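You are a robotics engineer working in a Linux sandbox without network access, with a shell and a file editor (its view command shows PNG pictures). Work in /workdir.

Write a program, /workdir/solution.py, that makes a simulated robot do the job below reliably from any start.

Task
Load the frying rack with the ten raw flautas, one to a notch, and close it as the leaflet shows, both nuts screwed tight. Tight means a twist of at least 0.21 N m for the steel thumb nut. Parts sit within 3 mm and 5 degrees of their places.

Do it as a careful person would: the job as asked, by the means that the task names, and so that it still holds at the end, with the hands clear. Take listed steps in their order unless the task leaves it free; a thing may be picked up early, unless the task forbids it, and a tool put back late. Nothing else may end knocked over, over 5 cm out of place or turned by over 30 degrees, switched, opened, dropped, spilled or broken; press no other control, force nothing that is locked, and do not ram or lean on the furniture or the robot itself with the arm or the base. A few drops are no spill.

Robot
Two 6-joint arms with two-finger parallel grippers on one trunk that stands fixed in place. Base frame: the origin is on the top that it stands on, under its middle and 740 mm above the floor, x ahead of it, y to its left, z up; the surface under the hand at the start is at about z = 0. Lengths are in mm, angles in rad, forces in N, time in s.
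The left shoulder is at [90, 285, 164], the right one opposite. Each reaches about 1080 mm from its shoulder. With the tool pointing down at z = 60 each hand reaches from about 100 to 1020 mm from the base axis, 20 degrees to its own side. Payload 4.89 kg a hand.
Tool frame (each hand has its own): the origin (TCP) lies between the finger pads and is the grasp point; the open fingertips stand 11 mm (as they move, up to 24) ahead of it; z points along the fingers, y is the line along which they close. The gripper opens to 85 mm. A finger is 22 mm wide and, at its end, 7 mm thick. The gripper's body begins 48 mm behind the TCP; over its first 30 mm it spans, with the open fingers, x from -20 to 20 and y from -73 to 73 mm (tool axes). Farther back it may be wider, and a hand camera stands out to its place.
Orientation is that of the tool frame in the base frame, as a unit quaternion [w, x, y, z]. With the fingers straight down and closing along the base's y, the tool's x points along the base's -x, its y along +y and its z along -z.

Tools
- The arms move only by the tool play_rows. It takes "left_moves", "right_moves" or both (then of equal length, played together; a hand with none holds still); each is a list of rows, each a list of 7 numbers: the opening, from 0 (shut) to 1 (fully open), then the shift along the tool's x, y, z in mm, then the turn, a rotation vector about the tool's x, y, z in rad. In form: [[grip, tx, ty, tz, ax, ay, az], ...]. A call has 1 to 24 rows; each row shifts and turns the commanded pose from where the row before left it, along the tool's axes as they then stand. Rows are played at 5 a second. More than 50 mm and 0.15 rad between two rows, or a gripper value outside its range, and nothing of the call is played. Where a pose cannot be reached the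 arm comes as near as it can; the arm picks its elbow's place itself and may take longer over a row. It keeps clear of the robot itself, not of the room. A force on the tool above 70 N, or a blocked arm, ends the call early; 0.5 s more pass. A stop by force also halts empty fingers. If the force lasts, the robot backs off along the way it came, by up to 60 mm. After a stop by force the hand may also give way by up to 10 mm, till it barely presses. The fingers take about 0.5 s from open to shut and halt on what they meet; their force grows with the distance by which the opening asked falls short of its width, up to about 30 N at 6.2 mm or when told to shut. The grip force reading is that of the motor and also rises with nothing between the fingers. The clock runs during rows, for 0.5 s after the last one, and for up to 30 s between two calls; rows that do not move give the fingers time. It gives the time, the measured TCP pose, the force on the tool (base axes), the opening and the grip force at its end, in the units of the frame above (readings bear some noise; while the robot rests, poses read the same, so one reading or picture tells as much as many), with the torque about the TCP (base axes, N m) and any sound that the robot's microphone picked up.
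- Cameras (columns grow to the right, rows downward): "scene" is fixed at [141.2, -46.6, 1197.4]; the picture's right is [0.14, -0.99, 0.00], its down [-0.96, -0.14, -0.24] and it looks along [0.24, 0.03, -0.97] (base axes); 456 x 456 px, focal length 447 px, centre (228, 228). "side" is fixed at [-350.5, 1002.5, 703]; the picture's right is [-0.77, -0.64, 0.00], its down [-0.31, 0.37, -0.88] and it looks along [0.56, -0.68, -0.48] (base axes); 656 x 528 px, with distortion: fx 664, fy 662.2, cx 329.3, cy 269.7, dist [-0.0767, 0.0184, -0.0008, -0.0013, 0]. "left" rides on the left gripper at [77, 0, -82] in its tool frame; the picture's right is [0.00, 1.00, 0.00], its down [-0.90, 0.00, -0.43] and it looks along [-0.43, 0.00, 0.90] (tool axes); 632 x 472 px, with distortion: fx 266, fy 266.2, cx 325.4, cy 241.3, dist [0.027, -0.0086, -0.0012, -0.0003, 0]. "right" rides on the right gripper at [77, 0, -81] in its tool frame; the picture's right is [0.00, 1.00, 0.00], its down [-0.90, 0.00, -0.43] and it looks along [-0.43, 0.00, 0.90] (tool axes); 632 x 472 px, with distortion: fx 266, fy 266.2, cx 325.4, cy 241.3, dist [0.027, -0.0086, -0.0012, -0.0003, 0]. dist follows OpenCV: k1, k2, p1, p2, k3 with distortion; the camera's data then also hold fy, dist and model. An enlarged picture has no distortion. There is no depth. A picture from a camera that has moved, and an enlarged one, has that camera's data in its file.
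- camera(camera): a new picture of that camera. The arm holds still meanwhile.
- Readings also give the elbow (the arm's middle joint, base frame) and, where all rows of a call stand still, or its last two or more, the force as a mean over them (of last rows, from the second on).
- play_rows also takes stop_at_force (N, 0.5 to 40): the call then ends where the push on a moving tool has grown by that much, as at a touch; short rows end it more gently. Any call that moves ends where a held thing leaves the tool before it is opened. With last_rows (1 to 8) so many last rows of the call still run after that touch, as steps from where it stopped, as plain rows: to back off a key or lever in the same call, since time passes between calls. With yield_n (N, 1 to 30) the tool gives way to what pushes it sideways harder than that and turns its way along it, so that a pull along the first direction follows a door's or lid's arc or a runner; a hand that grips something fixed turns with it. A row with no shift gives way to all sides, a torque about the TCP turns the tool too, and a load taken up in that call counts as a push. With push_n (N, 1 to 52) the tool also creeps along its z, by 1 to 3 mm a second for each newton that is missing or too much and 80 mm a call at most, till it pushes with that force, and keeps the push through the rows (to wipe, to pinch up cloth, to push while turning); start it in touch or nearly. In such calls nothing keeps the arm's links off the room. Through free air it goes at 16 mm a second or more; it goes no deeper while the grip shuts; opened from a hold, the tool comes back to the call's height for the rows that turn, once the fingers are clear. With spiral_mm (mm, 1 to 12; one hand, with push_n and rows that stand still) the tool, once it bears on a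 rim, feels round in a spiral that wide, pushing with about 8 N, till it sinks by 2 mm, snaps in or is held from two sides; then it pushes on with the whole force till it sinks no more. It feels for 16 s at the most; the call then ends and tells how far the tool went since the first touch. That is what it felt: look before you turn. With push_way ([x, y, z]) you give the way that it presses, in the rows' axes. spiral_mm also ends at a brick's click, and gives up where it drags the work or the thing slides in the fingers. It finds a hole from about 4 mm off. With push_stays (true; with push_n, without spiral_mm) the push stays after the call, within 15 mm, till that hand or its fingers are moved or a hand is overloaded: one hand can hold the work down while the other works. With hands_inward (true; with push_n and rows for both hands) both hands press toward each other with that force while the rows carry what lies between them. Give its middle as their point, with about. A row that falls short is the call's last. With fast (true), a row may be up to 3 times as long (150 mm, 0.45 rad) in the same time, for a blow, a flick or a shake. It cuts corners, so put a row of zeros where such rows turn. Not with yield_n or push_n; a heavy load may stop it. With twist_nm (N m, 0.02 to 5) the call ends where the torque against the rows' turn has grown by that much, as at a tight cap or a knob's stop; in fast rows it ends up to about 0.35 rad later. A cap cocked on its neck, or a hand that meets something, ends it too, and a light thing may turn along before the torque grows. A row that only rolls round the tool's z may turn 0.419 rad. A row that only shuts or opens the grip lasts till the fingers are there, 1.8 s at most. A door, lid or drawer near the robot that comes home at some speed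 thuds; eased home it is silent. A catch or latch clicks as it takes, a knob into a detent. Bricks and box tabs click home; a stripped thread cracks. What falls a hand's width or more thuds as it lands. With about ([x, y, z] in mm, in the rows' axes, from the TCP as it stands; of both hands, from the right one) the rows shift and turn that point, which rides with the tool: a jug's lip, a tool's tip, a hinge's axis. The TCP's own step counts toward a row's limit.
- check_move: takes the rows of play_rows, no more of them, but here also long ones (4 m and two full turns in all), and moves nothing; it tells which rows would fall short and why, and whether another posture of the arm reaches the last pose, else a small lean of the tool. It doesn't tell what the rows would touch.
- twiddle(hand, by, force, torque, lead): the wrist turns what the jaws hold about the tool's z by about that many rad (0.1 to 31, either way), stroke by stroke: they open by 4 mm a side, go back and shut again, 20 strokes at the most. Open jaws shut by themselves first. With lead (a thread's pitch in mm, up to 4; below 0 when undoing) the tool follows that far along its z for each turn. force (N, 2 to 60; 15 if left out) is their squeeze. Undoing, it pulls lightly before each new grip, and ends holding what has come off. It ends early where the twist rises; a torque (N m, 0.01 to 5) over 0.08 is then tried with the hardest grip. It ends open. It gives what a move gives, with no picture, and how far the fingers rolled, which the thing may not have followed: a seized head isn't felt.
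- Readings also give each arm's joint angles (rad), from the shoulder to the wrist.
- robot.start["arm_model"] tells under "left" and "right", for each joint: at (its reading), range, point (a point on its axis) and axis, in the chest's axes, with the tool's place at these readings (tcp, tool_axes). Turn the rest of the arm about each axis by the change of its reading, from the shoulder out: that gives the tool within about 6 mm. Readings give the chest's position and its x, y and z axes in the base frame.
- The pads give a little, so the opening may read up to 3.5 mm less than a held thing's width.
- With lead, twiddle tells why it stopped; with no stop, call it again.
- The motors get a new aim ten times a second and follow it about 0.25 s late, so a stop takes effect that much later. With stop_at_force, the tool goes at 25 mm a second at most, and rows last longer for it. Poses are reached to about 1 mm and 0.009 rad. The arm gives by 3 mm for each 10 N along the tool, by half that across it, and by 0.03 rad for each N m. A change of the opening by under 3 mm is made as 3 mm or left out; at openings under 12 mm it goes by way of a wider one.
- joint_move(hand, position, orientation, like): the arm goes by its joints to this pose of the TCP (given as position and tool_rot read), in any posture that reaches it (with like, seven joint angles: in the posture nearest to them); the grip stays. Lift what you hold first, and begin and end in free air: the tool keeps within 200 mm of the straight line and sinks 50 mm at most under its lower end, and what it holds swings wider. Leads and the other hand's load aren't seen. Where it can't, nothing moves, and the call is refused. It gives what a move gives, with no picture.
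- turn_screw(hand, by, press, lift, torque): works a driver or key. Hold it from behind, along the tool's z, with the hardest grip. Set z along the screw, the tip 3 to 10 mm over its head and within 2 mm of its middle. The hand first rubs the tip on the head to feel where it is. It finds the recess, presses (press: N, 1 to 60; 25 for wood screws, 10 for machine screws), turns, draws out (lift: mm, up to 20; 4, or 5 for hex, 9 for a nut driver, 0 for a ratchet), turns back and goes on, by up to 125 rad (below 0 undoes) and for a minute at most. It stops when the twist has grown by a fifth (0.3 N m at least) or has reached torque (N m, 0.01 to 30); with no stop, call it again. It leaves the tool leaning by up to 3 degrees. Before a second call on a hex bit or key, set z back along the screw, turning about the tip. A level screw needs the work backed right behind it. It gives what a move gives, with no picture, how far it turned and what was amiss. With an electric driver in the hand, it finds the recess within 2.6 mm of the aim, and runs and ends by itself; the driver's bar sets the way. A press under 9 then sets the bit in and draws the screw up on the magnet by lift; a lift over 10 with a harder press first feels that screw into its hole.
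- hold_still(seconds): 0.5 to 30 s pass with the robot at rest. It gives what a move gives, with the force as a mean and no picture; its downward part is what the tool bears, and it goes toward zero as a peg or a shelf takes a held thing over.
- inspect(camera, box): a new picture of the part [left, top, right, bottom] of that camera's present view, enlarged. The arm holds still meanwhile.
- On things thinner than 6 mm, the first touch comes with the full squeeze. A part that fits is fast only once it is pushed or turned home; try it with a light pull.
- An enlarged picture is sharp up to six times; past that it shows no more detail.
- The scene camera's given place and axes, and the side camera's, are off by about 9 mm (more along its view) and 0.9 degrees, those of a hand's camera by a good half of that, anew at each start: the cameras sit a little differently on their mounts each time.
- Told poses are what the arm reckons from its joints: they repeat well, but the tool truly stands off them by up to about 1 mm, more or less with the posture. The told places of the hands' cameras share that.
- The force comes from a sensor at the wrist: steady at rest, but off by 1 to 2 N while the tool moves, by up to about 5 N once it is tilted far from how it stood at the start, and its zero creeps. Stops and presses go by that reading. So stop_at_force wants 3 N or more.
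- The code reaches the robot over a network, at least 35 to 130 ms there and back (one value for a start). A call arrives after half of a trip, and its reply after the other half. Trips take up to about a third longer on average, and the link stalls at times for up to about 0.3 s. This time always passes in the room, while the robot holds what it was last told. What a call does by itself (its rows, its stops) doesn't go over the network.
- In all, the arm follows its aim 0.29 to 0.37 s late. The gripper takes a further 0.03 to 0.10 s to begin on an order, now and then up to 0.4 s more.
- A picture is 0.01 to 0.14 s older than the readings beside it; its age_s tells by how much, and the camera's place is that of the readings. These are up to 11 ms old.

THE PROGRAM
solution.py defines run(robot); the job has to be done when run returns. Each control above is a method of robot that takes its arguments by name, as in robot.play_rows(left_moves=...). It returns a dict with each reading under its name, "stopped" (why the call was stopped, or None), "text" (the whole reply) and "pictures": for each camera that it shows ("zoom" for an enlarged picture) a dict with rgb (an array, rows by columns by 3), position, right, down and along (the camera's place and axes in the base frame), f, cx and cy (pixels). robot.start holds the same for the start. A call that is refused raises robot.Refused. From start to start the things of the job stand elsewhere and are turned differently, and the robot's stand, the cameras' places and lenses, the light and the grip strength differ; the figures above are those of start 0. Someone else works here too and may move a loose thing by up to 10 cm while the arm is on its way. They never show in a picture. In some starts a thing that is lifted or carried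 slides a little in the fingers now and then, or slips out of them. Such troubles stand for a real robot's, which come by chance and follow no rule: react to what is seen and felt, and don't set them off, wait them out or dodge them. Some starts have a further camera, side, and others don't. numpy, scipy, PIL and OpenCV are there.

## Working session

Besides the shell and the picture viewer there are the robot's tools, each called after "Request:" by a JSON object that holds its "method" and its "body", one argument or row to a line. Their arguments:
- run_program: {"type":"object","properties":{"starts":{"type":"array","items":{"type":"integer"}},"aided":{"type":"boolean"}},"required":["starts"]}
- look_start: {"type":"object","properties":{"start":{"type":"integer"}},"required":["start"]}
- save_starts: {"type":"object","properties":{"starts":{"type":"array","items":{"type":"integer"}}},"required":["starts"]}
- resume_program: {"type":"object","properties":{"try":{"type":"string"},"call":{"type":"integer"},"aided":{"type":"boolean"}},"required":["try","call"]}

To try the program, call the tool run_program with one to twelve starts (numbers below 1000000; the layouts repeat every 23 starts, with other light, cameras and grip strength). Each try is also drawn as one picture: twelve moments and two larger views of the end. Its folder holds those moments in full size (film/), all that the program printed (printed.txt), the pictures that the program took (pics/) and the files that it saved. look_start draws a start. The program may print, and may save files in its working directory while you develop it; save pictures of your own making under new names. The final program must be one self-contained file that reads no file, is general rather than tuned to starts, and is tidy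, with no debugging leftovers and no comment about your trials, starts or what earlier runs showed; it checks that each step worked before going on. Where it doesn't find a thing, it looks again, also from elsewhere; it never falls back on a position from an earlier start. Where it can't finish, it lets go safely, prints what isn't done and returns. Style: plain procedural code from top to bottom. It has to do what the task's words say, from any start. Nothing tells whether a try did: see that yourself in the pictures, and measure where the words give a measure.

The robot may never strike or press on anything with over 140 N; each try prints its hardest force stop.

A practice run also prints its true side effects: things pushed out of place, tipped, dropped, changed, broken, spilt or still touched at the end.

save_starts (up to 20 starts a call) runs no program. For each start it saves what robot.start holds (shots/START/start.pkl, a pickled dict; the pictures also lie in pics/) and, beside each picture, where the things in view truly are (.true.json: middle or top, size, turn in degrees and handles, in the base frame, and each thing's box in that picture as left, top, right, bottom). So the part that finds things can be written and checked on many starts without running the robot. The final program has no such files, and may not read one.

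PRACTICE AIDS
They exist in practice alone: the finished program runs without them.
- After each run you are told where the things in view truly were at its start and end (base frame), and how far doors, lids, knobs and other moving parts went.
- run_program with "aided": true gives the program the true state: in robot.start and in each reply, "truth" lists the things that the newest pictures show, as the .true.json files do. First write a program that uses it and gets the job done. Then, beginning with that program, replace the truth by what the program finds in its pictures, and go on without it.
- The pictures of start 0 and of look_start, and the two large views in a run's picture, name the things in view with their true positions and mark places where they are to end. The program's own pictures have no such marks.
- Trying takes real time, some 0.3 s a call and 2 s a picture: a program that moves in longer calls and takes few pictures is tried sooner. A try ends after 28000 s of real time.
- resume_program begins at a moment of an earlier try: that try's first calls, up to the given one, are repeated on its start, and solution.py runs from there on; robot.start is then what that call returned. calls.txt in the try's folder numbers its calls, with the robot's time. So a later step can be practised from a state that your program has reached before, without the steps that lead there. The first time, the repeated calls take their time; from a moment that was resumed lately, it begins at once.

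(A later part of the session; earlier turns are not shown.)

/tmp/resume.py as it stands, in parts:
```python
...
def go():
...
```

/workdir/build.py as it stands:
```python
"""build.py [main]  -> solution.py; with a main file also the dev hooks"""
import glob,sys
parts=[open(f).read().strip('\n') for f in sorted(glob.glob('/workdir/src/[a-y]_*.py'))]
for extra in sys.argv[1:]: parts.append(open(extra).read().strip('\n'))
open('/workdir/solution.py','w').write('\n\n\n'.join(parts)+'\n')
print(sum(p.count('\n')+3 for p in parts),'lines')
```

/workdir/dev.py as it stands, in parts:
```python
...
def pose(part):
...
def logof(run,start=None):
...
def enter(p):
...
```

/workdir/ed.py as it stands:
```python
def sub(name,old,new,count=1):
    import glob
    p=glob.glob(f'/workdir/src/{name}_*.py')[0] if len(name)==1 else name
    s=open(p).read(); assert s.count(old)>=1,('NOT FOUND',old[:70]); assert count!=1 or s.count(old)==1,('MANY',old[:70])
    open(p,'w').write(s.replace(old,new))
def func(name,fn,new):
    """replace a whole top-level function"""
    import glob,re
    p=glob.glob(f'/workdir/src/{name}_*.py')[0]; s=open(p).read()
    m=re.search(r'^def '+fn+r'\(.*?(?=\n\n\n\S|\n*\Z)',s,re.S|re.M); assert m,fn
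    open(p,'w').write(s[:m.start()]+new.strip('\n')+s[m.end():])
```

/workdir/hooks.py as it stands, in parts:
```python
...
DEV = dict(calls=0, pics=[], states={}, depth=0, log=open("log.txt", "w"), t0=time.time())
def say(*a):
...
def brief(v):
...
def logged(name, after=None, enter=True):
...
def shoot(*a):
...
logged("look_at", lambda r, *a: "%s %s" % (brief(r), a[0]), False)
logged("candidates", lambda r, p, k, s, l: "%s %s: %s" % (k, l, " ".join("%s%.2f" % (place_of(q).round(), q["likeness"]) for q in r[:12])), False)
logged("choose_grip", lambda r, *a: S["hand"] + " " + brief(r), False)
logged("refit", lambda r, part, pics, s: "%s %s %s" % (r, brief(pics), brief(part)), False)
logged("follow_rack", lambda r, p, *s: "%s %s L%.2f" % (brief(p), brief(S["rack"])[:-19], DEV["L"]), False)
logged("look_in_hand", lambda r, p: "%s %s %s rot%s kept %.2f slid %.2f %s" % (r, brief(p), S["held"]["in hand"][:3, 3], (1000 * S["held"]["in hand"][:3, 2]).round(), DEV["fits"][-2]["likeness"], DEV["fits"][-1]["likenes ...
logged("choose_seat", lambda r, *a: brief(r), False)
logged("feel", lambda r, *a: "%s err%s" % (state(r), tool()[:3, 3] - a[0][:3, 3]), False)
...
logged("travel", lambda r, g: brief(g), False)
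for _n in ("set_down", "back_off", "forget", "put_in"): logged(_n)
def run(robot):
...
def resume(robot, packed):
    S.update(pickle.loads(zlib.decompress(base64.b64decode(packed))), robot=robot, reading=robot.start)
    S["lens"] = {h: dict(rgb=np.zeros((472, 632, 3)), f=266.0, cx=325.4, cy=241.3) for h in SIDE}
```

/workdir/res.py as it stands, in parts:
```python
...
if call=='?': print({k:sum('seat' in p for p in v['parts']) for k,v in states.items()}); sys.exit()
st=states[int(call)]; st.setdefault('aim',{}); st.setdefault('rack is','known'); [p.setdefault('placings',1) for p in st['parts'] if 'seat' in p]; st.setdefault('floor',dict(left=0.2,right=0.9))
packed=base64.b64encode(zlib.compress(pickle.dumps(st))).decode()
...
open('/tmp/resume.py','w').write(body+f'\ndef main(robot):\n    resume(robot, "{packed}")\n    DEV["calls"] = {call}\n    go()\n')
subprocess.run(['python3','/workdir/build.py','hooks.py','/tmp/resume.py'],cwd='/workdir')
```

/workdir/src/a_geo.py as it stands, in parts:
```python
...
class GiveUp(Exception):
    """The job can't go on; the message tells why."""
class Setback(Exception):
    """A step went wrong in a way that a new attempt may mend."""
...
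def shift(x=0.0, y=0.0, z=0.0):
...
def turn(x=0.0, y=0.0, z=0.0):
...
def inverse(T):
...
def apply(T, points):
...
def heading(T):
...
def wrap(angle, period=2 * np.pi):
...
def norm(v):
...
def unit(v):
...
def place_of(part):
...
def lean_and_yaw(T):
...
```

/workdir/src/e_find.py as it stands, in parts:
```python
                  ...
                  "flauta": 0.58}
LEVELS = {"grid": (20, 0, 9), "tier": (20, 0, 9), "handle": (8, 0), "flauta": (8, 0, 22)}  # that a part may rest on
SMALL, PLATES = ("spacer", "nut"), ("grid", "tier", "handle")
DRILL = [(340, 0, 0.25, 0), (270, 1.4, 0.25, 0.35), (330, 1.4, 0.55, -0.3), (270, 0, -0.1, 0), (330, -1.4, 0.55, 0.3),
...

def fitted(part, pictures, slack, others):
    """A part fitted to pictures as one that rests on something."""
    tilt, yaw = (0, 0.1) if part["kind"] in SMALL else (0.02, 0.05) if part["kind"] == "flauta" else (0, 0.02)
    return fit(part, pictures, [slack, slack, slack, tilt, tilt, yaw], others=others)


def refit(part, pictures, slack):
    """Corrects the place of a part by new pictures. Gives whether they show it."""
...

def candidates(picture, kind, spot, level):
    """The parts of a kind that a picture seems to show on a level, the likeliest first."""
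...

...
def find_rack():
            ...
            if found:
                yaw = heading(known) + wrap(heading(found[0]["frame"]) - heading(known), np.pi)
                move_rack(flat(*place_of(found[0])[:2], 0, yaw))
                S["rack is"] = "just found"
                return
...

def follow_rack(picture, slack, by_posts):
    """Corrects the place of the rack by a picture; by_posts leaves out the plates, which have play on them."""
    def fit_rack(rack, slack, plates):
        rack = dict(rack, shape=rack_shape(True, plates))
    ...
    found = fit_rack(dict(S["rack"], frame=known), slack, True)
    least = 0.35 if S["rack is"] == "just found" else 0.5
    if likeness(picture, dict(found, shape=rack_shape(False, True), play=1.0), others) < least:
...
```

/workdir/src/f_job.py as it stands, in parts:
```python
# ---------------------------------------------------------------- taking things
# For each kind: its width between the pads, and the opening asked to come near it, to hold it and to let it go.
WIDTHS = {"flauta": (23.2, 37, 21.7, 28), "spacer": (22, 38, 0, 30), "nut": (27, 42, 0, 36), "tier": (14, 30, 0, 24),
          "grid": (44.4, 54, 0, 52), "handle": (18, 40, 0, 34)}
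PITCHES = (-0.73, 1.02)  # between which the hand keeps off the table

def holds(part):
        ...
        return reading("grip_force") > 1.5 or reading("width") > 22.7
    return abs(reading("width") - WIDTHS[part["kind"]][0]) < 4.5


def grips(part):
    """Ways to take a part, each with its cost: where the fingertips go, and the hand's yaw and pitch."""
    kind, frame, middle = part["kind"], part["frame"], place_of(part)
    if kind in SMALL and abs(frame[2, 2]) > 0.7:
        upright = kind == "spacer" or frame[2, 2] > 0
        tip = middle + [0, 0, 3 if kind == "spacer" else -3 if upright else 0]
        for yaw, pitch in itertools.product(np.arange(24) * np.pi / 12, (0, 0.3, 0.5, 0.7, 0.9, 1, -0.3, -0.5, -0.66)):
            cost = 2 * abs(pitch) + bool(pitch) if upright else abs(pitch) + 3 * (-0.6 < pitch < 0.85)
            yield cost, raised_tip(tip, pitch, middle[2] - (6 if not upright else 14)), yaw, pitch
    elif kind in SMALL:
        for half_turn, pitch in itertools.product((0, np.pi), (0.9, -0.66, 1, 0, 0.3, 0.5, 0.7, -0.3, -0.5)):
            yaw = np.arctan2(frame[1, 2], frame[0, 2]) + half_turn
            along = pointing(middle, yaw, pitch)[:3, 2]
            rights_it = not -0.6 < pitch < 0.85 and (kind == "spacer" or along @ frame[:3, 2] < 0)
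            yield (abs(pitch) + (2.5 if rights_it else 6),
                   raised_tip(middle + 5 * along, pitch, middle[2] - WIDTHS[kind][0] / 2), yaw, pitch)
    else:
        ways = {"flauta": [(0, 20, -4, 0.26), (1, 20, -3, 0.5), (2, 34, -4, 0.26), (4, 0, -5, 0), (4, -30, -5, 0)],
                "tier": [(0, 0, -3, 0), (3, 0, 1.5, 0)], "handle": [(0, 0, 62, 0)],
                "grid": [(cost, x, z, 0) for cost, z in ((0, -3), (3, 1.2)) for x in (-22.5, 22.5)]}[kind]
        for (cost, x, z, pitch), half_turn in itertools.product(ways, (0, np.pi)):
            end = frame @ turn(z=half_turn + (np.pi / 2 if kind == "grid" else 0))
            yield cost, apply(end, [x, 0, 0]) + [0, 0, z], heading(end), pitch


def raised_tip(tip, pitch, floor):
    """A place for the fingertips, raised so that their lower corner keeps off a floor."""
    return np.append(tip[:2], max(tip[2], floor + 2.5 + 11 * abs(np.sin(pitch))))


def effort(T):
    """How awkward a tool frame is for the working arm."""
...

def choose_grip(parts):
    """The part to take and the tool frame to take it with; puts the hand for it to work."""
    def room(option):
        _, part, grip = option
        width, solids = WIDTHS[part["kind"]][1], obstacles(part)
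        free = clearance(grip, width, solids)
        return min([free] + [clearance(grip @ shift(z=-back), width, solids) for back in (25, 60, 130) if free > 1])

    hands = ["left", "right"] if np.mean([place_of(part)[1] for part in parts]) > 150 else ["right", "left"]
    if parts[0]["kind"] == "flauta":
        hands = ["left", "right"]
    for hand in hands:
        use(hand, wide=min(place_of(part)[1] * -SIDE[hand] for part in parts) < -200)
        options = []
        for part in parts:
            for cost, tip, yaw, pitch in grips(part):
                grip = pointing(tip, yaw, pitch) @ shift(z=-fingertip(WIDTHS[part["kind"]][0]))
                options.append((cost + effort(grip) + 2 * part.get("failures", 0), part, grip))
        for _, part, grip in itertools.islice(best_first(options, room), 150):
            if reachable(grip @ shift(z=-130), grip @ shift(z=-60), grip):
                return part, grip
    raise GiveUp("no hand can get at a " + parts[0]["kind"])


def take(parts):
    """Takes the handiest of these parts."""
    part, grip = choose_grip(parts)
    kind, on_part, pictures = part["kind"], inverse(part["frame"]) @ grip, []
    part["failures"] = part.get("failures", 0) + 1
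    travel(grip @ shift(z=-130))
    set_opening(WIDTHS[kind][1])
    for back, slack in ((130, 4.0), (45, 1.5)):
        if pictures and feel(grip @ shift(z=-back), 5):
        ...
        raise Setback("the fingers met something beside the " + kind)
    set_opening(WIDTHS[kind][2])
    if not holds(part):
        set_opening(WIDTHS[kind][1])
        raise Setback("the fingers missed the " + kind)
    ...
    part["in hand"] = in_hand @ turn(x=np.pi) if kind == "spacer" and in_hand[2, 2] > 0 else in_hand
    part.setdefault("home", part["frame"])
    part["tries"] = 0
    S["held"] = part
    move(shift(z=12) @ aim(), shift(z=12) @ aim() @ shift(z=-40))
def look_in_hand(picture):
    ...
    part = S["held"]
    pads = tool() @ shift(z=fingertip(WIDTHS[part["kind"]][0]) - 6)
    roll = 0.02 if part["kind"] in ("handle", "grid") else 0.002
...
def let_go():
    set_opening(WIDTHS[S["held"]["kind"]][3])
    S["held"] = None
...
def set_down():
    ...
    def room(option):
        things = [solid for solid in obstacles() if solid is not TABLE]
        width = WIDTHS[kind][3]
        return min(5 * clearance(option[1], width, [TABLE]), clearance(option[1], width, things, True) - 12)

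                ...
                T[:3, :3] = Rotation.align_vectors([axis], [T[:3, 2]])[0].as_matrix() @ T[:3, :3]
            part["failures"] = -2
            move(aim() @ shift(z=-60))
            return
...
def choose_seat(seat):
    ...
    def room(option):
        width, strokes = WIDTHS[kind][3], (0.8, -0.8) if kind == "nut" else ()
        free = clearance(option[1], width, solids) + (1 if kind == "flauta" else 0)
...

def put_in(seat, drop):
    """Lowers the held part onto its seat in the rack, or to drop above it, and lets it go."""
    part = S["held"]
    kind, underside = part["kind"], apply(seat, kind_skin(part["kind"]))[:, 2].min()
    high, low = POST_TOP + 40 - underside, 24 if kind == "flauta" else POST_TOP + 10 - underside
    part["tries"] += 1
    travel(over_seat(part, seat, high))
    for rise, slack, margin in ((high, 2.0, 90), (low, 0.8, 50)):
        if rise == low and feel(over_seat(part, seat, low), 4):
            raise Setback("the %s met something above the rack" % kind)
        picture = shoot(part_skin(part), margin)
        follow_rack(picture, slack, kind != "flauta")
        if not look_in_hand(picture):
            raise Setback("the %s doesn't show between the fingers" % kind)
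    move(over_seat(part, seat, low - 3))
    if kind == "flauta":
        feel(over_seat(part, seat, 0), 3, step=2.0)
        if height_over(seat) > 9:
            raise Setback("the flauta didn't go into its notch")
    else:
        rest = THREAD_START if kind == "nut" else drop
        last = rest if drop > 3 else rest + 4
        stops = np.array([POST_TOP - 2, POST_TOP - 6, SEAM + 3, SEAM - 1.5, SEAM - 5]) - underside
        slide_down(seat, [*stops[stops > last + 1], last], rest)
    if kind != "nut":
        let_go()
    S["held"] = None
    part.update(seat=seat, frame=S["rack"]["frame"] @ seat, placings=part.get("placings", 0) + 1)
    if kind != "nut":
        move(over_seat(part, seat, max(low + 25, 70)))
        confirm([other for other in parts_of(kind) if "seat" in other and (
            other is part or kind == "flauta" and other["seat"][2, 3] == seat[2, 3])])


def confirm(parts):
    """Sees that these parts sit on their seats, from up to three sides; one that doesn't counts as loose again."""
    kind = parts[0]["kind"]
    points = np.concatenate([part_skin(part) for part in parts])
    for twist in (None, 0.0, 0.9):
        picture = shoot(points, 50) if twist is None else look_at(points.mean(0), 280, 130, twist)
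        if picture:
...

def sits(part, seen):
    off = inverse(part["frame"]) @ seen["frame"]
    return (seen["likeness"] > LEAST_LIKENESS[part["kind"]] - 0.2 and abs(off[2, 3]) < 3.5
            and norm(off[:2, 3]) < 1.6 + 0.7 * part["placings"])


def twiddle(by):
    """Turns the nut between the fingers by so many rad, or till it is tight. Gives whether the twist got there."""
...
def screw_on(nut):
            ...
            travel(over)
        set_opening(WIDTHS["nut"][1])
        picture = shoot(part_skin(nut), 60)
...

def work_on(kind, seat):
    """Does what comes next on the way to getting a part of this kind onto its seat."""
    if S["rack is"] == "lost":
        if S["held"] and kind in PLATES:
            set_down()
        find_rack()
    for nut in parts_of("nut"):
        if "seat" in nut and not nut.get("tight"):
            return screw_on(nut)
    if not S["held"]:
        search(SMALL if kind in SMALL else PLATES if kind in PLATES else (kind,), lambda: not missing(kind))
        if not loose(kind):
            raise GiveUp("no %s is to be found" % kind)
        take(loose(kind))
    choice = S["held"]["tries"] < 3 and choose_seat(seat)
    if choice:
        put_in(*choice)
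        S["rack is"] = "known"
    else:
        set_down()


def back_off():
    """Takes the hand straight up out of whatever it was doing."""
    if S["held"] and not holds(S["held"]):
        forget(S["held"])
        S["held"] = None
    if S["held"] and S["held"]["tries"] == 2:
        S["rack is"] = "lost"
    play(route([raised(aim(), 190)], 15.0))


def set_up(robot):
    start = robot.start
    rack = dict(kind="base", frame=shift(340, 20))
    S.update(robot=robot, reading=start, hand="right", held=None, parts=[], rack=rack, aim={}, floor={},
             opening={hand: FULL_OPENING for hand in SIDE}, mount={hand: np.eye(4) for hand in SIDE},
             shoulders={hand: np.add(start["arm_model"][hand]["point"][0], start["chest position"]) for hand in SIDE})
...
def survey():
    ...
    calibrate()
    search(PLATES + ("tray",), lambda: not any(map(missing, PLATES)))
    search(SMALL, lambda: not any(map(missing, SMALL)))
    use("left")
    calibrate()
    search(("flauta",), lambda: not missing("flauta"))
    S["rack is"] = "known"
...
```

View /workdir/runs/020_start127/film.png

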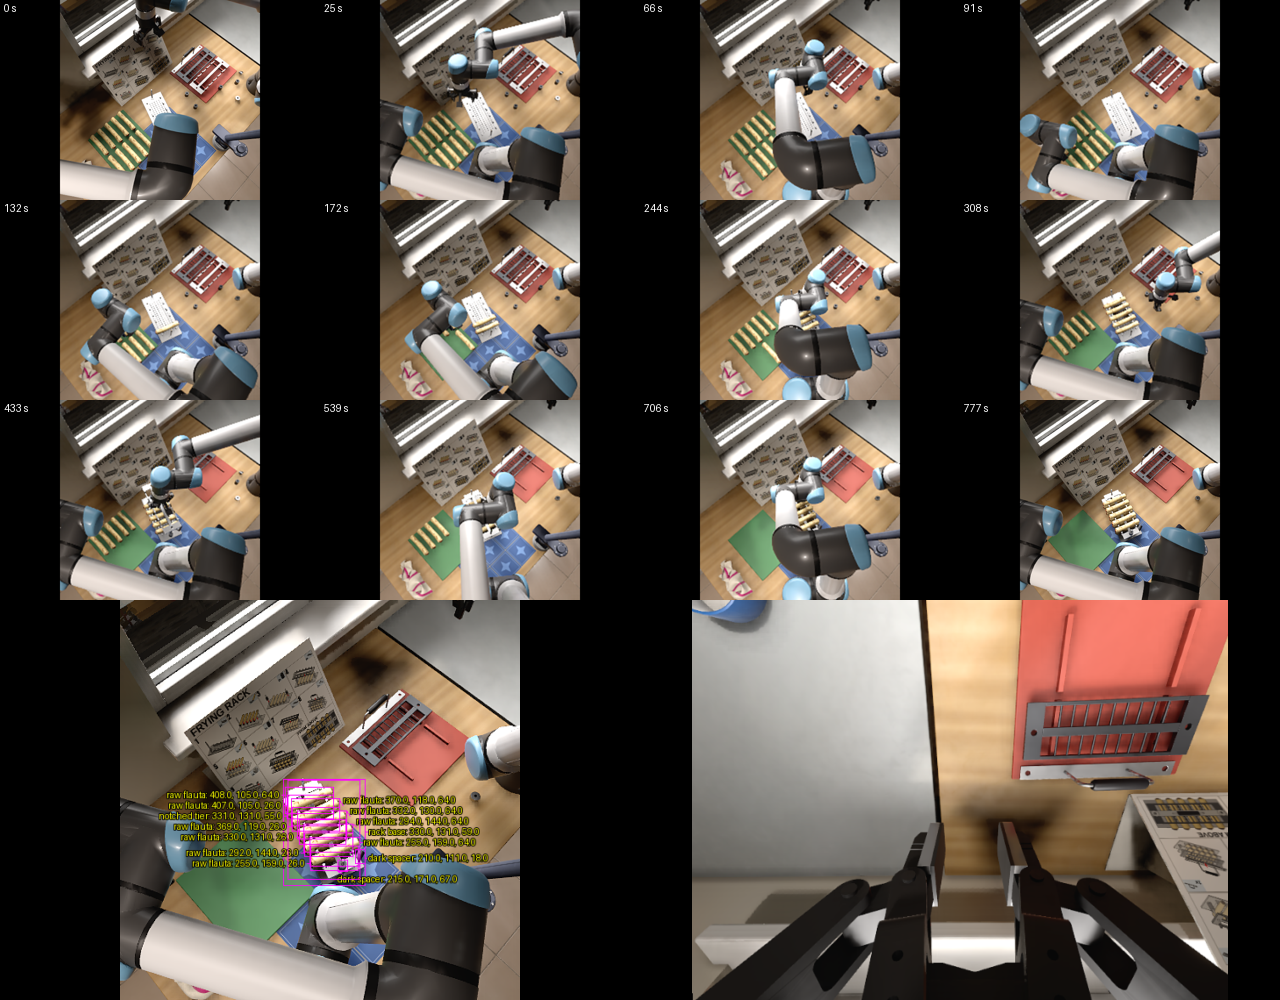

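```bash
cd /workdir && python3 show.py 20 127 2 45r 96r 48r 50r && cat runs/020_start127/calls.txt | sed -n 176,184p | cut -c1-250
```

```text
176 306.9 s play_rows
177 308.2 s play_rows
178 309.7 s play_rows
179 311.7 s check_move
180 314.1 s play_rows
181 315.0 s play_rows
182 315.0 s check_move
183 316.8 s play_rows
184 316.8 s inspect
```

View /workdir/v/s.png

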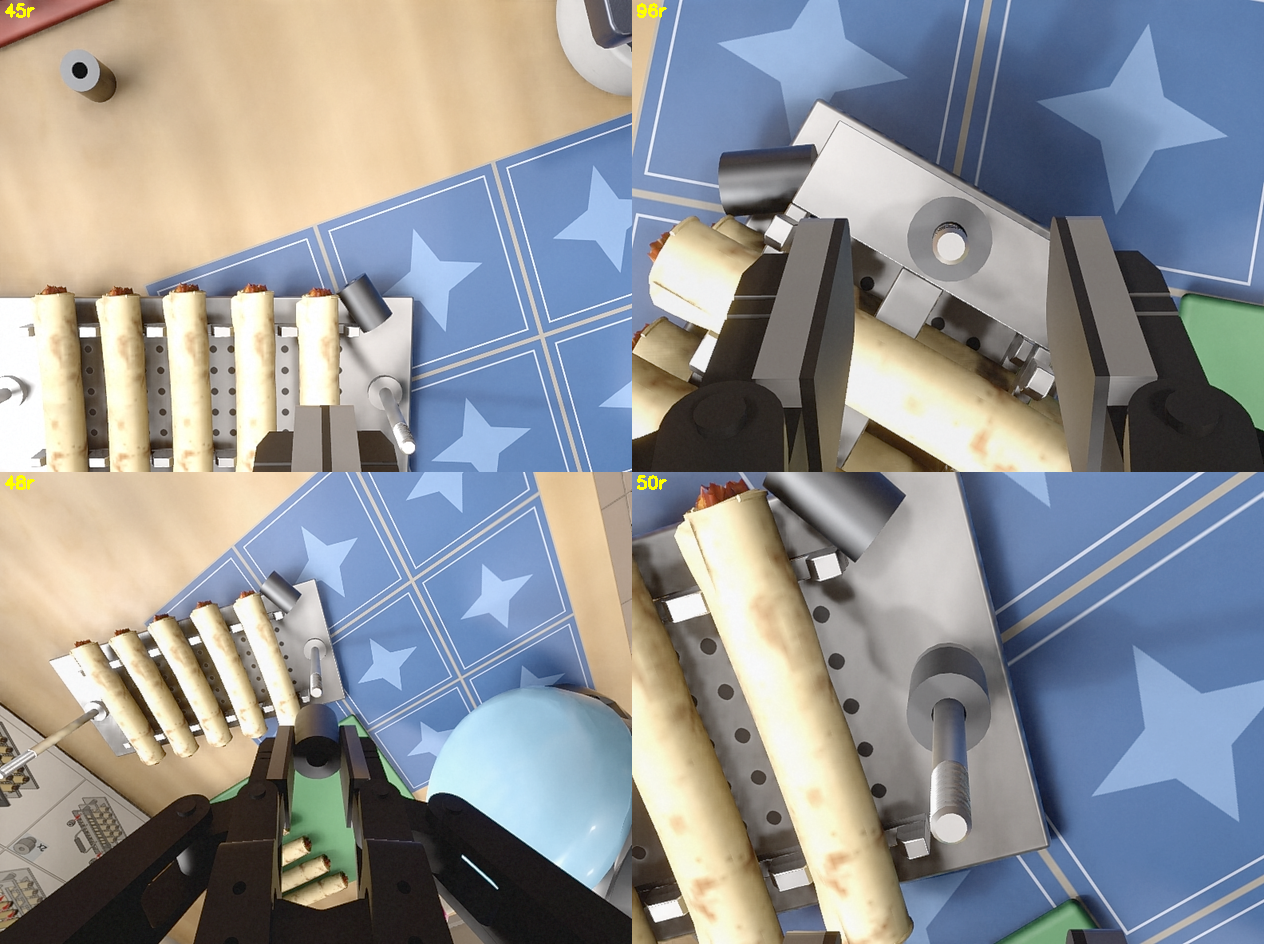

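```bash
cd /workdir && cp -r src src_old2 && cat > /tmp/e1.py <<'EOF'
from ed import *
sub('e','''LEVELS = {"grid": (20, 0, 9), "tier": (20, 0, 9), "handle": (8, 0), "flauta": (8, 0, 22)}  # that a part may rest on
''','''LEVELS = {"tray": (0,), "grid": (20, 0, 45), "tier": (20, 0, 45), "handle": (8, 0, 30), "spacer": (0, 55),
          "nut": (0, 70), "flauta": (8, 45)}  # on which parts are looked for; after the first, those of fallen ones
''')
func('e','fitted','''
def fitted(part, pictures, slack, others):
    """A part fitted to pictures; one that may lie askew is free to tilt."""
    tilt = 0.03 * slack if part.get("askew") else 0.02 if part["kind"] == "flauta" else 0
    yaw = 0.1 if part["kind"] in SMALL else 0.05 if part["kind"] == "flauta" else 0.02
    return fit(part, pictures, [slack, slack, slack, tilt, tilt, yaw], others=others)
''')
func('e','candidates','''
def propped(part, eye):
    """The part slid along its line of sight to the lowest place where it shows and is clear of all known things;
    None if it is one of those."""
    kind, ray, solids = part["kind"], eye - place_of(part), solids_but()
    peers = solids_of(parts_of(*SMALL) if kind in SMALL else parts_of(kind))
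    bottom, free = part_skin(part)[:, 2].min(), None
    for level in range(100, LEVELS[kind][0] - 1, -2):
        frame = shift(*ray * (level - bottom) / ray[2]) @ part["frame"]
        core = apply(frame, kind_skin(kind)[::4] / 2)
        if any(np.mean(distance(peer, core) < 0) > 0.5 for peer in peers):
            return None
        shows = not hidden(apply(frame, [[0, 0, 0]]) + 11 * unit(ray), eye, solids)[0]
        if shows and gap(apply(frame, kind_skin(kind)), solids, 0.0) > -1.9:
            free = dict(part, frame=frame, askew=level > LEVELS[kind][0] + 9)
    return free


def candidates(picture, kind, spot, level):
    """The parts of a kind that a picture seems to show on about a level."""
    reach, count, keep = (62, 2, 16) if kind in SMALL else (72, 10, 40) if kind == "flauta" else (200, 6, 6)
    tiles = [spot + [x, y, level] for x, y in itertools.product(2 * reach * np.arange(-2, 3), repeat=2)]
    tiles = [tile for tile in tiles if in_view(picture, project(picture, tile), -40)] if reach < 100 else [tiles[12]]
    sought = dict(kind=kind, shape=rack_shape(False, True)) if kind == "base" else dict(kind=kind)
    rough = [part for tile in tiles for group in rests(kind)
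             for part in sweep(picture, [dict(sought, frame=shift(*tile) @ T) for T in group], reach, count)]
    rough.sort(key=lambda part: -part["likeness"])
    if reach < 100:
        rough = filter(None, (propped(part, picture["frame"][:3, 3]) for part in rough))
    covers = ("base", "handle") if kind in PLATES else ("base",) + PLATES
    others = solids_of(part for part in S["parts"] if "seat" in part or part["kind"] in covers and part["kind"] != kind)
    found = [fitted(part, [picture], 1.5 if kind in SMALL else 4, [] if kind == "base" else others)
             for part in itertools.islice(rough, keep)]
    return [part for part in found if part["likeness"] > LEAST_LIKENESS[kind]
            and in_view(picture, project(picture, place_of(part)), 20)]
''')
func('e','overlap','''
def has_room(part):
    """Whether no known part stands where this one would."""
    if part["kind"] == "tray":
        return True
    if part["kind"] in PLATES:
        return all(norm(place_of(part) - place_of(other)) > 40 for other in parts_of(*PLATES))
    return gap(part_skin(part), solids_but()) > -3.5 and all(
        norm(place_of(part) - place_of(other)) > 12 for other in S["parts"])
''')
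func('e','note','''
def note(part, picture, doubtful):
    """Adds a part that a picture seems to show to the known ones. If in doubt, it is first seen from another side."""
    kind, pictures = part["kind"], [picture]
    if not missing(kind) or not has_room(part):
        return
    if doubtful or part.get("askew") or part["likeness"] < LEAST_LIKENESS[kind] + 0.15:
        size = norm(kind_skin(kind)).max()
        pictures.append(look_at(place_of(part), 220 + size, 45 + size, -0.9))
        if pictures[-1] is None:
            return
        solids = solids_of(other for other in S["parts"] if "seat" in other or other is S["rack"])
        level, askew = (fitted(dict(part, askew=askew), pictures, 6, solids) for askew in (False, True))
        part = askew if askew["likeness"] > level["likeness"] + 0.08 else level
    if part["likeness"] > LEAST_LIKENESS[kind] - 0.05 and has_room(part):
        S["parts"].append(part)
''')
func('e','search','''
def search(kinds, wanted, fallen):
    """Looks over the table for parts of these kinds, first where they were last seen, till none of the wanted kinds
    is missing. With fallen, they may also lie on top of other things."""
    away, margin, spacing = (400, 150, 230) if kinds[0] in SMALL else (450, 230, 260)
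    hint = S["last seen"][max(wanted, key=missing)]
    for twist, spot in itertools.product((0.0, 0.8), spots(hint, spacing)):
        picture = any(map(missing, wanted)) and look_at(spot, away, margin, twist)
        for part in loose(*kinds) if picture else ():
            shows = in_view(picture, project(picture, part_skin(part))).all()
            if shows and fitted(part, [picture], 3, solids_but(part))["likeness"] < 0.35:
                forget(part)
        for n in range(3 if fallen or twist else 1) if picture else ():
            found = [part for kind in kinds for level in LEVELS[kind][n:n + 1] if missing(kind)
                     for part in candidates(picture, kind, spot, level)]
            for part in sorted(found, key=lambda part: -part["likeness"]):
                note(part, picture, fallen)
''')
sub('e','''                yaw = heading(known) + wrap(heading(found[0]["frame"]) - heading(known), np.pi)
                move_rack(flat(*place_of(found[0])[:2], 0, yaw))
''','''                best = max(found, key=lambda part: part["likeness"])
                move_rack(flat(*place_of(best)[:2], 0, heading(known) + wrap(heading(best["frame"]) - heading(known), np.pi)))
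''')
sub('e','''def follow_rack(picture, slack, by_posts):
    """Corrects the place of the rack by a picture; by_posts leaves out the plates, which have play on them."""''',
'''def follow_rack(picture, slack, by_posts):
    """Corrects the place of the rack by a picture; by_posts leaves out the plates, which have play on them. A slack
    under 1 mm means that the rack was seen there a moment ago."""''')
sub('e','least = 0.35 if S["rack is"] == "just found" else 0.5','least = 0.35 if S["rack is"] == "just found" or slack < 1 else 0.5')
sub('f','''    search(PLATES + ("tray",), lambda: not any(map(missing, PLATES)))
    search(SMALL, lambda: not any(map(missing, SMALL)))
''','''    search(PLATES + ("tray",), PLATES, False)
    search(SMALL, SMALL, False)
''')
sub('f','''search(("flauta",), lambda: not missing("flauta"))''','''search(["flauta"], ["flauta"], False)''')
EOF
python3 /tmp/e1.py; grep -n "missing\|candidates" src/*.py | wc -l; cat xlib.py | head -30; ls v | head -80
```

```text
11
import numpy as np, cv2, pickle, time
from scipy.spatial.transform import Rotation as Rot

S={}
def upd(r):
    S['r']=r
    return r
def pose(h):
    r=S['r']; q=r[h+'_tool_rot']
    return np.array(r[h+'_position'],float), Rot.from_quat([q[1],q[2],q[3],q[0]]).as_matrix()
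def down(yaw,pitch=0):
    return Rot.from_euler('z',yaw).as_matrix()@np.diag([-1.,1,-1])@Rot.from_euler('y',pitch).as_matrix()
def move(robot,h,p,R,g=1.0,settle=1,**kw):
    p0,R0=pose(h); p=np.array(p,float)
    rv=Rot.from_matrix(R0.T@R).as_rotvec()
    n=int(max(1,np.ceil(np.linalg.norm(p-p0)/45),np.ceil(np.linalg.norm(rv)/0.14)))
    rows=[];Rc=R0
    for i in range(n):
        rows.append([g,*(Rc.T@(p-p0)/n),*(rv/n)]); Rc=Rc@Rot.from_rotvec(rv/n).as_matrix()
    rows+=[[g,0,0,0,0,0,0]]*settle
    rows=[[float(x) for x in r] for r in rows]
    for i in range(0,len(rows),24):
        r=upd(robot.play_rows(**{h+'_moves':rows[i:i+24]},**kw))
    print('move',h,p.round(1),'->',r[h+'_position'],r['stopped'],r['t'],r[h+'_force'],r[h+'_width'],r[h+'_joint angles'])
    return r
def view(robot,h,target,dist,yaw=0,tilt=0,g=1.0):
    # target is seen 12 degrees above the picture's middle
    R=down(yaw,0.444+0.21-tilt)
    d=R@Rot.from_euler('y',-0.444+0.0).as_matrix()@np.array([0,0,1.])
    d=R@np.array([-np.sin(0.444-0.21),0,np.cos(0.444-0.21)])
b1.png
b2.png
c_left.npy
c_right.npy
cal104.pkl
cal106.pkl
cal108.pkl
cal109.pkl
m.png
m0.png
m1.png
m2.png
m3.png
obs.pkl
s.png
```

```bash
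cd /workdir && cat > /tmp/e2.py <<'EOF'
from ed import *
sub('f','''# For each kind: its width between the pads, and the opening asked to come near it, to hold it and to let it go.
WIDTHS = {"flauta": (23.2, 37, 21.7, 28), "spacer": (22, 38, 0, 30), "nut": (27, 42, 0, 36), "tier": (14, 30, 0, 24),
          "grid": (44.4, 54, 0, 52), "handle": (18, 40, 0, 34)}
''','''WIDTH = {"flauta": 23.2, "spacer": 22, "nut": 27, "tier": 14, "grid": 44.4, "handle": 18}  # between the pads
SPARE = {"flauta": 14, "spacer": 16, "nut": 15, "tier": 16, "grid": 10, "handle": 22}  # more opening to come near it
RELEASE = {"flauta": 5, "spacer": 8, "nut": 9, "tier": 10, "grid": 8, "handle": 16}  # more opening to let it go
SOFT_GRIP = 21.7  # the opening that holds a flauta without denting it
''')
sub('f','abs(reading("width") - WIDTHS[part["kind"]][0]) < 4.5','abs(reading("width") - part["width"]) < 4.5')
func('f','grips','''
def grips(part):
    """Ways to take a part: their cost, the tool frame as shifted to the fingertips, and the width between the pads."""
    kind, frame, middle = part["kind"], part["frame"], place_of(part)
    width, floor = WIDTH[kind], part_skin(part)[:, 2].min()
    if kind in SMALL and abs(frame[2, 2]) > 0.7:
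        upright = kind == "spacer" or frame[2, 2] > 0
        tip = middle + [0, 0, 3 if kind == "spacer" else -3 if upright else 0]
        for yaw, pitch in itertools.product(np.arange(24) * np.pi / 12, (0, 0.3, 0.5, 0.7, 0.9, 1, -0.3, -0.5, -0.66)):
            cost = 2 * abs(pitch) + bool(pitch) if upright else abs(pitch) + 3 * (-0.6 < pitch < 0.85)
            yield cost, fingertips(tip, yaw, pitch, floor), width
    elif kind in SMALL:
        axis = frame[:3, 2]
        for half_turn, pitch in itertools.product((0, np.pi), (0.9, -0.66, 1, 0, 0.3, 0.5, 0.7, -0.3, -0.5)):
            yaw = np.arctan2(axis[1], axis[0]) + half_turn
            along = pointing(middle, yaw, pitch)[:3, 2]
            rights_it = not -0.6 < pitch < 0.85 and (kind == "spacer" or along @ axis < 0)
            yield abs(pitch) + (2.5 if rights_it else 6), fingertips(middle + 5 * along, yaw, pitch, floor), width
            for aside in (-1, 1) if kind == "spacer" else ():
                yield abs(pitch) + 9, fingertips(middle + 13 * aside * axis + 4 * along, yaw, pitch, floor), width
            centre, length = (middle, 30) if kind == "spacer" else (middle - 4 * axis, 20)
            yield abs(pitch) + 10, fingertips(centre, yaw + np.pi / 2, pitch, floor), length
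    else:
        ways = {"flauta": [(0, 20, -4, 0.26), (1, 20, -3, 0.5), (2, 34, -4, 0.26), (4, 0, -5, 0), (4, -30, -5, 0),
                           (7, 0, -2.5, 0), (8, 30, -2.5, 0)],
                "tier": [(0, 0, -3, 0), (3, 0, 1.5, 0), (7, 30, 1.5, 0)], "handle": [(0, 0, 62, 0)],
                "grid": [(cost, x, z, 0) for cost, z in ((0, -3), (3, 1.2)) for x in (-22.5, 22.5)]}[kind]
        for (cost, x, z, pitch), half_turn in itertools.product(ways, (0, np.pi)):
            end = frame @ turn(z=half_turn + (np.pi / 2 if kind == "grid" else 0))
            yield cost, end @ pointing([x, 0, z], 0, pitch), width
''')
func('f','raised_tip','''
def fingertips(tip, yaw, pitch, floor):
    """The frame of the fingertips at a place, raised so that their lower corner keeps off a floor."""
    return raised(pointing(tip, yaw, pitch), floor + 2.5 + 11 * abs(np.sin(pitch)))
''')
func('f','choose_grip','''
def choose_grip(parts):
    """The part to take, the tool frame and the opening to take it with, and its width; puts the hand for it to work."""
    def room(option):
        _, part, grip, opening, _ = option
        solids = obstacles(part)
        free = clearance(grip, opening, solids)
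        return min([free] + [clearance(grip @ shift(z=-back), opening, solids) for back in (25, 60, 130) if free > 1])

    kind, sides = parts[0]["kind"], np.array([place_of(part)[1] for part in parts])
    for hand in ("left", "right") if kind == "flauta" and sides.max() > -100 or sides.mean() > 150 else ("right", "left"):
        use(hand, wide=max(sides * SIDE[hand]) > 200)
        options = []
        for part in parts:
            for (cost, tips, width), tight in itertools.product(grips(part), (False, True)):
                grip = tips @ shift(z=-fingertip(width))
                cost += effort(grip) + 2 * part.get("failures", 0) + 5 * tight
                options.append((cost, part, grip, width + (5.5 if tight else SPARE[kind]), width))
        for _, part, grip, opening, width in itertools.islice(best_first(options, room), 150):
            if reachable(grip @ shift(z=-130), grip @ shift(z=-60), grip):
                return part, grip, opening, width
    for part in parts:
        forget(part)
    raise Setback("no hand can get at a " + kind)
''')
sub('f','part, grip = choose_grip(parts)','part, grip, opening, width = choose_grip(parts)')
sub('f','''part["failures"] = part.get("failures", 0) + 1''','''part.update(failures=part.get("failures", 0) + 1, width=width, tries=0)''')
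sub('f','''    set_opening(WIDTHS[kind][1])
    for back''','''    set_opening(opening)
    for back''')
sub('f','''    set_opening(WIDTHS[kind][2])
    if not holds(part):
        set_opening(WIDTHS[kind][1])''','''    set_opening(SOFT_GRIP if kind == "flauta" else 0)
    if not holds(part):
        set_opening(opening)''')
sub('f','''    part.setdefault("home", part["frame"])
    part["tries"] = 0
''','''    part.setdefault("home", part["frame"])
''')
sub('f','fingertip(WIDTHS[part["kind"]][0]) - 6','fingertip(part["width"]) - 6')
sub('f','set_opening(WIDTHS[S["held"]["kind"]][3])','set_opening(S["held"]["width"] + RELEASE[S["held"]["kind"]])')
sub('f','''        width = WIDTHS[kind][3]
        return min(5''','''        width = part["width"] + RELEASE[kind]
        return min(5''')
sub('f','width, strokes = WIDTHS[kind][3], (0.8','width, strokes = WIDTH[kind] + RELEASE[kind], (0.8')
sub('f','set_opening(WIDTHS["nut"][1])','set_opening(WIDTH["nut"] + SPARE["nut"])')
sub('f','''            part["failures"] = -2
''','''            part.update(failures=-2, askew=False)
''')
func('f','put_in','''
def put_in(seat, drop):
    """Lowers the held part onto its seat in the rack, or to drop above it, and lets it go."""
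    part = S["held"]
    kind, underside = part["kind"], apply(seat, kind_skin(part["kind"]))[:, 2].min()
    high, low = POST_TOP + 40 - underside, 24 if kind == "flauta" else POST_TOP + 10 - underside
    part["tries"] += 1
    part["bound for"] = seat
    travel(over_seat(part, seat, high))
    for rise, slack, margin in ((high, 2.0, 90), (low, 0.8, 50)):
        if rise == low and feel(over_seat(part, seat, low), 4):
            raise Setback("the %s met something above the rack" % kind)
        picture = shoot(part_skin(part), margin)
        follow_rack(picture, slack, kind != "flauta")
        if not look_in_hand(picture) and rise == low:
            raise Setback("the %s doesn't show between the fingers" % kind)
    S["rack is"] = "known"
    move(over_seat(part, seat, low - 3))
    if kind == "flauta":
        feel(over_seat(part, seat, 0), 3, step=2.0)
        if height_over(seat) > 9:
            raise Setback("the flauta didn't go into its notch")
    else:
        rest = THREAD_START if kind == "nut" else drop
        last = rest if drop > 3 else rest + 4
        stops = np.array([POST_TOP - 2, POST_TOP - 6, SEAM + 3, SEAM - 1.5, SEAM - 5]) - underside
        slide_down(seat, [*stops[stops > last + 1], last], rest)
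    if kind != "nut":
        let_go()
    S["held"] = None
    count_as_seated(part)
    if kind != "nut":
        move(over_seat(part, seat, max(low + 25, 70)))


def count_as_seated(part):
    """Takes a part to be on the seat that it was bound for, till a look tells otherwise."""
    seat = part.pop("bound for")
    part.update(seat=seat, frame=S["rack"]["frame"] @ seat, placings=part.get("placings", 0) + 1, askew=False)
    if part["kind"] != "nut":
        S["to confirm"] = [other for other in parts_of(part["kind"]) if "seat" in other and (
            other is part or part["kind"] == "flauta" and abs(other["seat"][2, 3] - seat[2, 3]) < 1)]
''')
func('f','confirm','''
def confirm():
    """Sees that the parts just placed sit on their seats, from up to three sides; one that doesn't is loose again."""
    kind = S["to confirm"][0]["kind"]
    points = np.concatenate([part_skin(part) for part in S["to confirm"]])
    for twist in (None, 0.0, 0.9):
        picture = shoot(points, 50) if twist is None else look_at(points.mean(0), 280, 130, twist)
        if picture:
            follow_rack(picture, 1.5, False)
            found = [fitted(part, [picture], 1.5 if twist is None else 3.5, solids_but(part)) for part in S["to confirm"]]
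            astray = [(part, seen) for part, seen in zip(S["to confirm"], found) if not sits(part, seen)]
            S["to confirm"] = [part for part, _ in astray]
        if not S["to confirm"]:
            return
    S["to confirm"] = []
    for part, seen in astray:
        del part["seat"]
        part.update(frame=seen["frame"], askew=True)
        if seen["likeness"] < LEAST_LIKENESS[kind] - 0.1:
            forget(part)
    raise Setback("a %s isn't on its seat" % kind)
''')
func('f','sits','''
def sits(part, seen):
    """Whether a part is seen where it counts as seated. Notches and posts leave it play in one direction at most."""
    along, across, up = abs((inverse(part["frame"]) @ seen["frame"])[:3, 3])
    return (seen["likeness"] > LEAST_LIKENESS[part["kind"]] - 0.2 and along < 1.8 + 0.6 * part["placings"]
            and across < 5 and up < 3.5)
''')
func('f','work_on','''
def work_on(kind, seat):
    """Does what comes next on the way to getting a part of this kind onto its seat."""
    if S["rack is"] == "lost":
        if S["held"] and kind in PLATES:
            set_down()
        find_rack()
    if S["to confirm"]:
        return confirm()
    for nut in parts_of("nut"):
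        if "seat" in nut and not nut.get("tight"):
            return screw_on(nut)
    if not S["held"]:
        search(SMALL if kind in SMALL else PLATES if kind in PLATES else [kind], [kind], True)
        if not loose(kind):
            raise GiveUp("no %s is to be found" % kind)
        in_the_way = [part for part in loose(kind) if distance(SHAPES["base"][0], apply(
            inverse(S["rack"]["frame"]), part_skin(part) * [1, 1, 0])).min() < 8]
        take(in_the_way or loose(kind))
    choice = S["held"]["tries"] < 3 and choose_seat(seat)
    if choice:
        put_in(*choice)
    else:
        set_down()
''')
func('f','back_off','''
def back_off():
    """Takes the hand straight up out of whatever it was doing. A part lost right over its seat may well be on it."""
    part = S["held"]
    if part and not holds(part):
        S["held"] = None
        if "bound for" in part and norm((S["rack"]["frame"] @ part["bound for"] - part["frame"])[:2, 3]) < 6:
            part.update(rise=THREAD_START, stopped=False)
            count_as_seated(part)
        else:
            forget(part)
    elif part and part["tries"] == 2:
        S["rack is"] = "lost"
    play(route([raised(aim(), 190)], 15.0))
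''')
sub('f','''    S["lens"] = ''','''    S["to confirm"], S["rack is"] = [], "lost"
    S["lens"] = ''')
sub('hooks.py','''logged("choose_grip", lambda r, *a: S["hand"] + " " + brief(r), False)''','''logged("choose_grip", lambda r, *a: S["hand"] + " " + brief(r), False)
_note = note
def note(part, *a):
    n = len(S["parts"]); k = len(DEV["pics"]); _note(part, *a)
    if len(DEV["pics"]) > k: say("note", brief(part), "->", len(S["parts"]) > n, [brief(f) for f in DEV["fits"][-2:]])''')
sub('hooks.py','for q in r[:12]','for q in sorted(r, key=lambda q: -q["likeness"])[:12]')
sub('res.py',"st.setdefault('aim',{});","st.setdefault('aim',{}); st.setdefault('to confirm',[]);")
EOF
python3 /tmp/e2.py && grep -n WIDTHS src/*.py; cat > /tmp/t1.py <<'EOF'
exec(open('/workdir/dev.py').read())
pics,states=logof(20,127)
p=enter(pics[45]); S['to confirm']=[]
t=time.time()
for lv in (0,55):
    c=candidates(p,'spacer',np.array([224.13,60.92,0]),lv); print(lv,time.time()-t,[pose(q) for q in c])
c=candidates(p,'spacer',np.array([224.13,60.92,0]),0)
part=min(c,key=lambda q: norm(place_of(q)-[210,111,18]))
look_at=lambda *a: pics[48]
for q in c:
    n=len(S['parts']); note(q,p,True); print(pose(q),'->',pose(S['parts'][-1]) if len(S['parts'])>n else None)
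part=S['parts'][-1]
use=lambda h,wide=False: S.update(hand=h); reachable=lambda *a: True
t=time.time(); r=choose_grip([part]); print(time.time()-t,S['hand'],r[1][:3,3],lean_and_yaw(r[1]),r[2:])
EOF
python3 /tmp/t1.py
```

```text
0 3.727754831314087 ['spacer [210.2 111.   16.2] yaw 106.4 z-axis [-0.28  0.96  0.  ] like 0.70', 'spacer [298.1  90.7  36.5] yaw 73.9 z-axis [0.28 0.96 0.08] like 0.65', 'spacer [242.6  78.1  10.1] yaw 89.9 z-axis [0. 1. 0.] like 0.62']
55 7.587875843048096 []
spacer [210.2 111.   16.2] yaw 106.4 z-axis [-0.28  0.96  0.  ] like 0.70 -> spacer [210.4 111.   16.4] yaw 106.2 z-axis [-0.28  0.96  0.  ] like 0.69
spacer [298.1  90.7  36.5] yaw 73.9 z-axis [0.28 0.96 0.08] like 0.65 -> None
spacer [242.6  78.1  10.1] yaw 89.9 z-axis [0. 1. 0.] like 0.62 -> NoneTraceback (most recent call last):
  File "/tmp/t1.py", line 14, in <module>
    t=time.time(); r=choose_grip([part]); print(time.time()-t,S['hand'],r[1][:3,3],lean_and_yaw(r[1]),r[2:])
                     ~~~~~~~~~~~^^^^^^^^
  File "/workdir/src/f_job.py", line 92, in choose_grip
    raise Setback("no hand can get at a " + kind)
Setback: no hand can get at a spacer
```

```bash
cd /workdir && cat > /tmp/t1.py <<'EOF'
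exec(open('/workdir/dev.py').read())
pics,states=logof(20,127)
p=enter(pics[45]); S['to confirm']=[]
c=candidates(p,'spacer',np.array([224.13,60.92,0]),0)
look_at=lambda *a: pics[48]
note(c[0],p,True); part=S['parts'][-1]
print(apply(inverse(S['rack']['frame']),place_of(part)), inverse(S['rack']['frame'])[:3,:3]@part['frame'][:3,2])
for n in (48,50,96):
    q=pics[n]; f=fitted(dict(part,askew=True),[q],3,[]); print(n,pose(f))
f=fitted(dict(part,askew=True),[pics[45],pics[48],pics[50],pics[96]],6,[]); print(pose(f))
for hand in ('right','left'):
  S['hand']=hand; out=[]
  for cost,tips,w in grips(part):
    g=tips@shift(z=-fingertip(w)); sol=obstacles(part); pts=apply(g,hand_skin(round(w+5.5)))
    cl=clearance(g,w+5.5,sol); worst=min(sol,key=lambda s: distance(s,pts).min())
    out.append((cl,cost,w,lean_and_yaw(g),apply(inverse(S['rack']['frame']),worst['frame'][:3,3]),worst['half']))
  for o in sorted(out,key=lambda o:-o[0])[:6]: print(hand,o)
EOF
python3 /tmp/t1.py
```

```text
[-107.75  -58.37   17.16] [-0.58  0.82  0.  ]
48 spacer [210.8 111.2  16. ] yaw 106.5 z-axis [-0.27  0.96  0.01] like 0.78
50 spacer [210.4 111.   17. ] yaw -74.3 z-axis [-0.27  0.96 -0.02] like 0.84
96 spacer [210.4 110.5  16.1] yaw 107.6 z-axis [-0.26  0.96  0.01] like 0.37
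spacer [210.3 111.   17.8] yaw -145.3 z-axis [-0.27  0.96 -0.  ] like 0.39
right (np.float64(-1.568371926507723), 10, 30, (array([-0.,  0.,  0.]), np.float64(-2.858054726963264)), array([-122.  ,    0.  ,   64.25]), array([ 3.9 ,  3.9 , 50.75]))
right (np.float64(-1.568371926507723), 10, 30, (array([ 0., -0.,  0.]), np.float64(0.283537926626529)), array([-122.  ,    0.  ,   64.25]), array([ 3.9 ,  3.9 , 50.75]))
right (np.float64(-2.957548507032777), 10.3, 30, (array([-0.08,  0.29,  0.  ]), np.float64(-2.8580547269632643)), array([-122.  ,    0.  ,   64.25]), array([ 3.9 ,  3.9 , 50.75]))
right (np.float64(-2.957548507032777), 10.3, 30, (array([-0.08,  0.29,  0.  ]), np.float64(0.28353792662652894)), array([-122.  ,    0.  ,   64.25]), array([ 3.9 ,  3.9 , 50.75]))
right (np.float64(-3.0038279753518022), 9.7, 22, (array([-0.67, -0.2 , -0.  ]), np.float64(1.8543342534214255)), array([-81. ,   0. ,  25.5]), array([12., 12., 66.]))
right (np.float64(-3.174478537427873), 9.9, 22, (array([-0.86, -0.25, -0.  ]), np.float64(1.8543342534214255)), array([-122.  ,    0.  ,   64.25]), array([ 3.9 ,  3.9 , 50.75]))
left (np.float64(1.0882960991000914), 10.3, 30, (array([ 0.08, -0.29,  0.  ]), np.float64(-2.8580547269632643)), array([-81. ,   0. ,  25.5]), array([12., 12., 66.]))
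left (np.float64(1.0882960991000914), 10.3, 30, (array([ 0.08, -0.29,  0.  ]), np.float64(0.283537926626529)), array([-81. ,   0. ,  25.5]), array([12., 12., 66.]))
left (np.float64(-1.568371926507723), 10, 30, (array([-0.,  0.,  0.]), np.float64(-2.858054726963264)), array([-122.  ,    0.  ,   64.25]), array([ 3.9 ,  3.9 , 50.75]))
left (np.float64(-1.568371926507723), 10, 30, (array([ 0., -0.,  0.]), np.float64(0.283537926626529)), array([-122.  ,    0.  ,   64.25]), array([ 3.9 ,  3.9 , 50.75]))
left (np.float64(-2.957548507032777), 10.3, 30, (array([-0.08,  0.29,  0.  ]), np.float64(-2.8580547269632643)), array([-122.  ,    0.  ,   64.25]), array([ 3.9 ,  3.9 , 50.75]))
left (np.float64(-2.957548507032777), 10.3, 30, (array([-0.08,  0.29,  0.  ]), np.float64(0.28353792662652894)), array([-122.  ,    0.  ,   64.25]), array([ 3.9 ,  3.9 , 50.75]))
```

```bash
cd /workdir && cat > /tmp/e3.py <<'EOF'
from ed import *
sub('f','''            yield abs(pitch) + (2.5 if rights_it else 6), fingertips(middle + 5 * along, yaw, pitch, floor), width
            for aside in (-1, 1) if kind == "spacer" else ():
                yield abs(pitch) + 9, fingertips(middle + 13 * aside * axis + 4 * along, yaw, pitch, floor), width
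''','''            yield abs(pitch) + (2.5 if rights_it else 6), fingertips(middle + 5 * along, yaw, pitch, floor), width
            for aside, roll in itertools.product((-11, 0, 11) if kind == "spacer" else (0,), (-0.45, 0, 0.45)):
                tips = fingertips(middle + aside * axis + 4 * along, yaw, pitch, floor)
                yield abs(pitch) + abs(roll) + 9, nudged(tips, frame, [0, 0, 0, 0, 0, roll]), width
''')
EOF
python3 /tmp/e3.py; sed -i 's/\[:6\]: print/[:4]: print/; /^for n in (48/,/^f=fitted/d' /tmp/t1.py; python3 /tmp/t1.py
```

```text
[-107.75  -58.37   17.16] [-0.58  0.82  0.  ]
right (np.float64(-1.568371926507723), 10, 30, (array([-0.,  0.,  0.]), np.float64(-2.858054726963264)), array([-122.  ,    0.  ,   64.25]), array([ 3.9 ,  3.9 , 50.75]))
right (np.float64(-1.568371926507723), 10, 30, (array([ 0., -0.,  0.]), np.float64(0.283537926626529)), array([-122.  ,    0.  ,   64.25]), array([ 3.9 ,  3.9 , 50.75]))
right (np.float64(-2.9322663217336253), 10.35, 22, (array([-0.8 , -0.56, -0.  ]), np.float64(1.634109829045753)), array([-122.  ,    0.  ,   64.25]), array([ 3.9 ,  3.9 , 50.75]))
right (np.float64(-2.957548507032777), 10.3, 30, (array([-0.08,  0.29,  0.  ]), np.float64(-2.8580547269632643)), array([-122.  ,    0.  ,   64.25]), array([ 3.9 ,  3.9 , 50.75]))
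left (np.float64(1.0882960991000914), 10.3, 30, (array([ 0.08, -0.29,  0.  ]), np.float64(-2.8580547269632643)), array([-81. ,   0. ,  25.5]), array([12., 12., 66.]))
left (np.float64(1.0882960991000914), 10.3, 30, (array([ 0.08, -0.29,  0.  ]), np.float64(0.283537926626529)), array([-81. ,   0. ,  25.5]), array([12., 12., 66.]))
left (np.float64(-1.568371926507723), 10, 30, (array([-0.,  0.,  0.]), np.float64(-2.858054726963264)), array([-122.  ,    0.  ,   64.25]), array([ 3.9 ,  3.9 , 50.75]))
left (np.float64(-1.568371926507723), 10, 30, (array([ 0., -0.,  0.]), np.float64(0.283537926626529)), array([-122.  ,    0.  ,   64.25]), array([ 3.9 ,  3.9 , 50.75]))
```

```bash
cd /workdir && python3 build.py hooks.py && python3 -m pyflakes solution.py 2>&1 | head
```

```text
1574 lines
python3.13: No module named pyflakes
```

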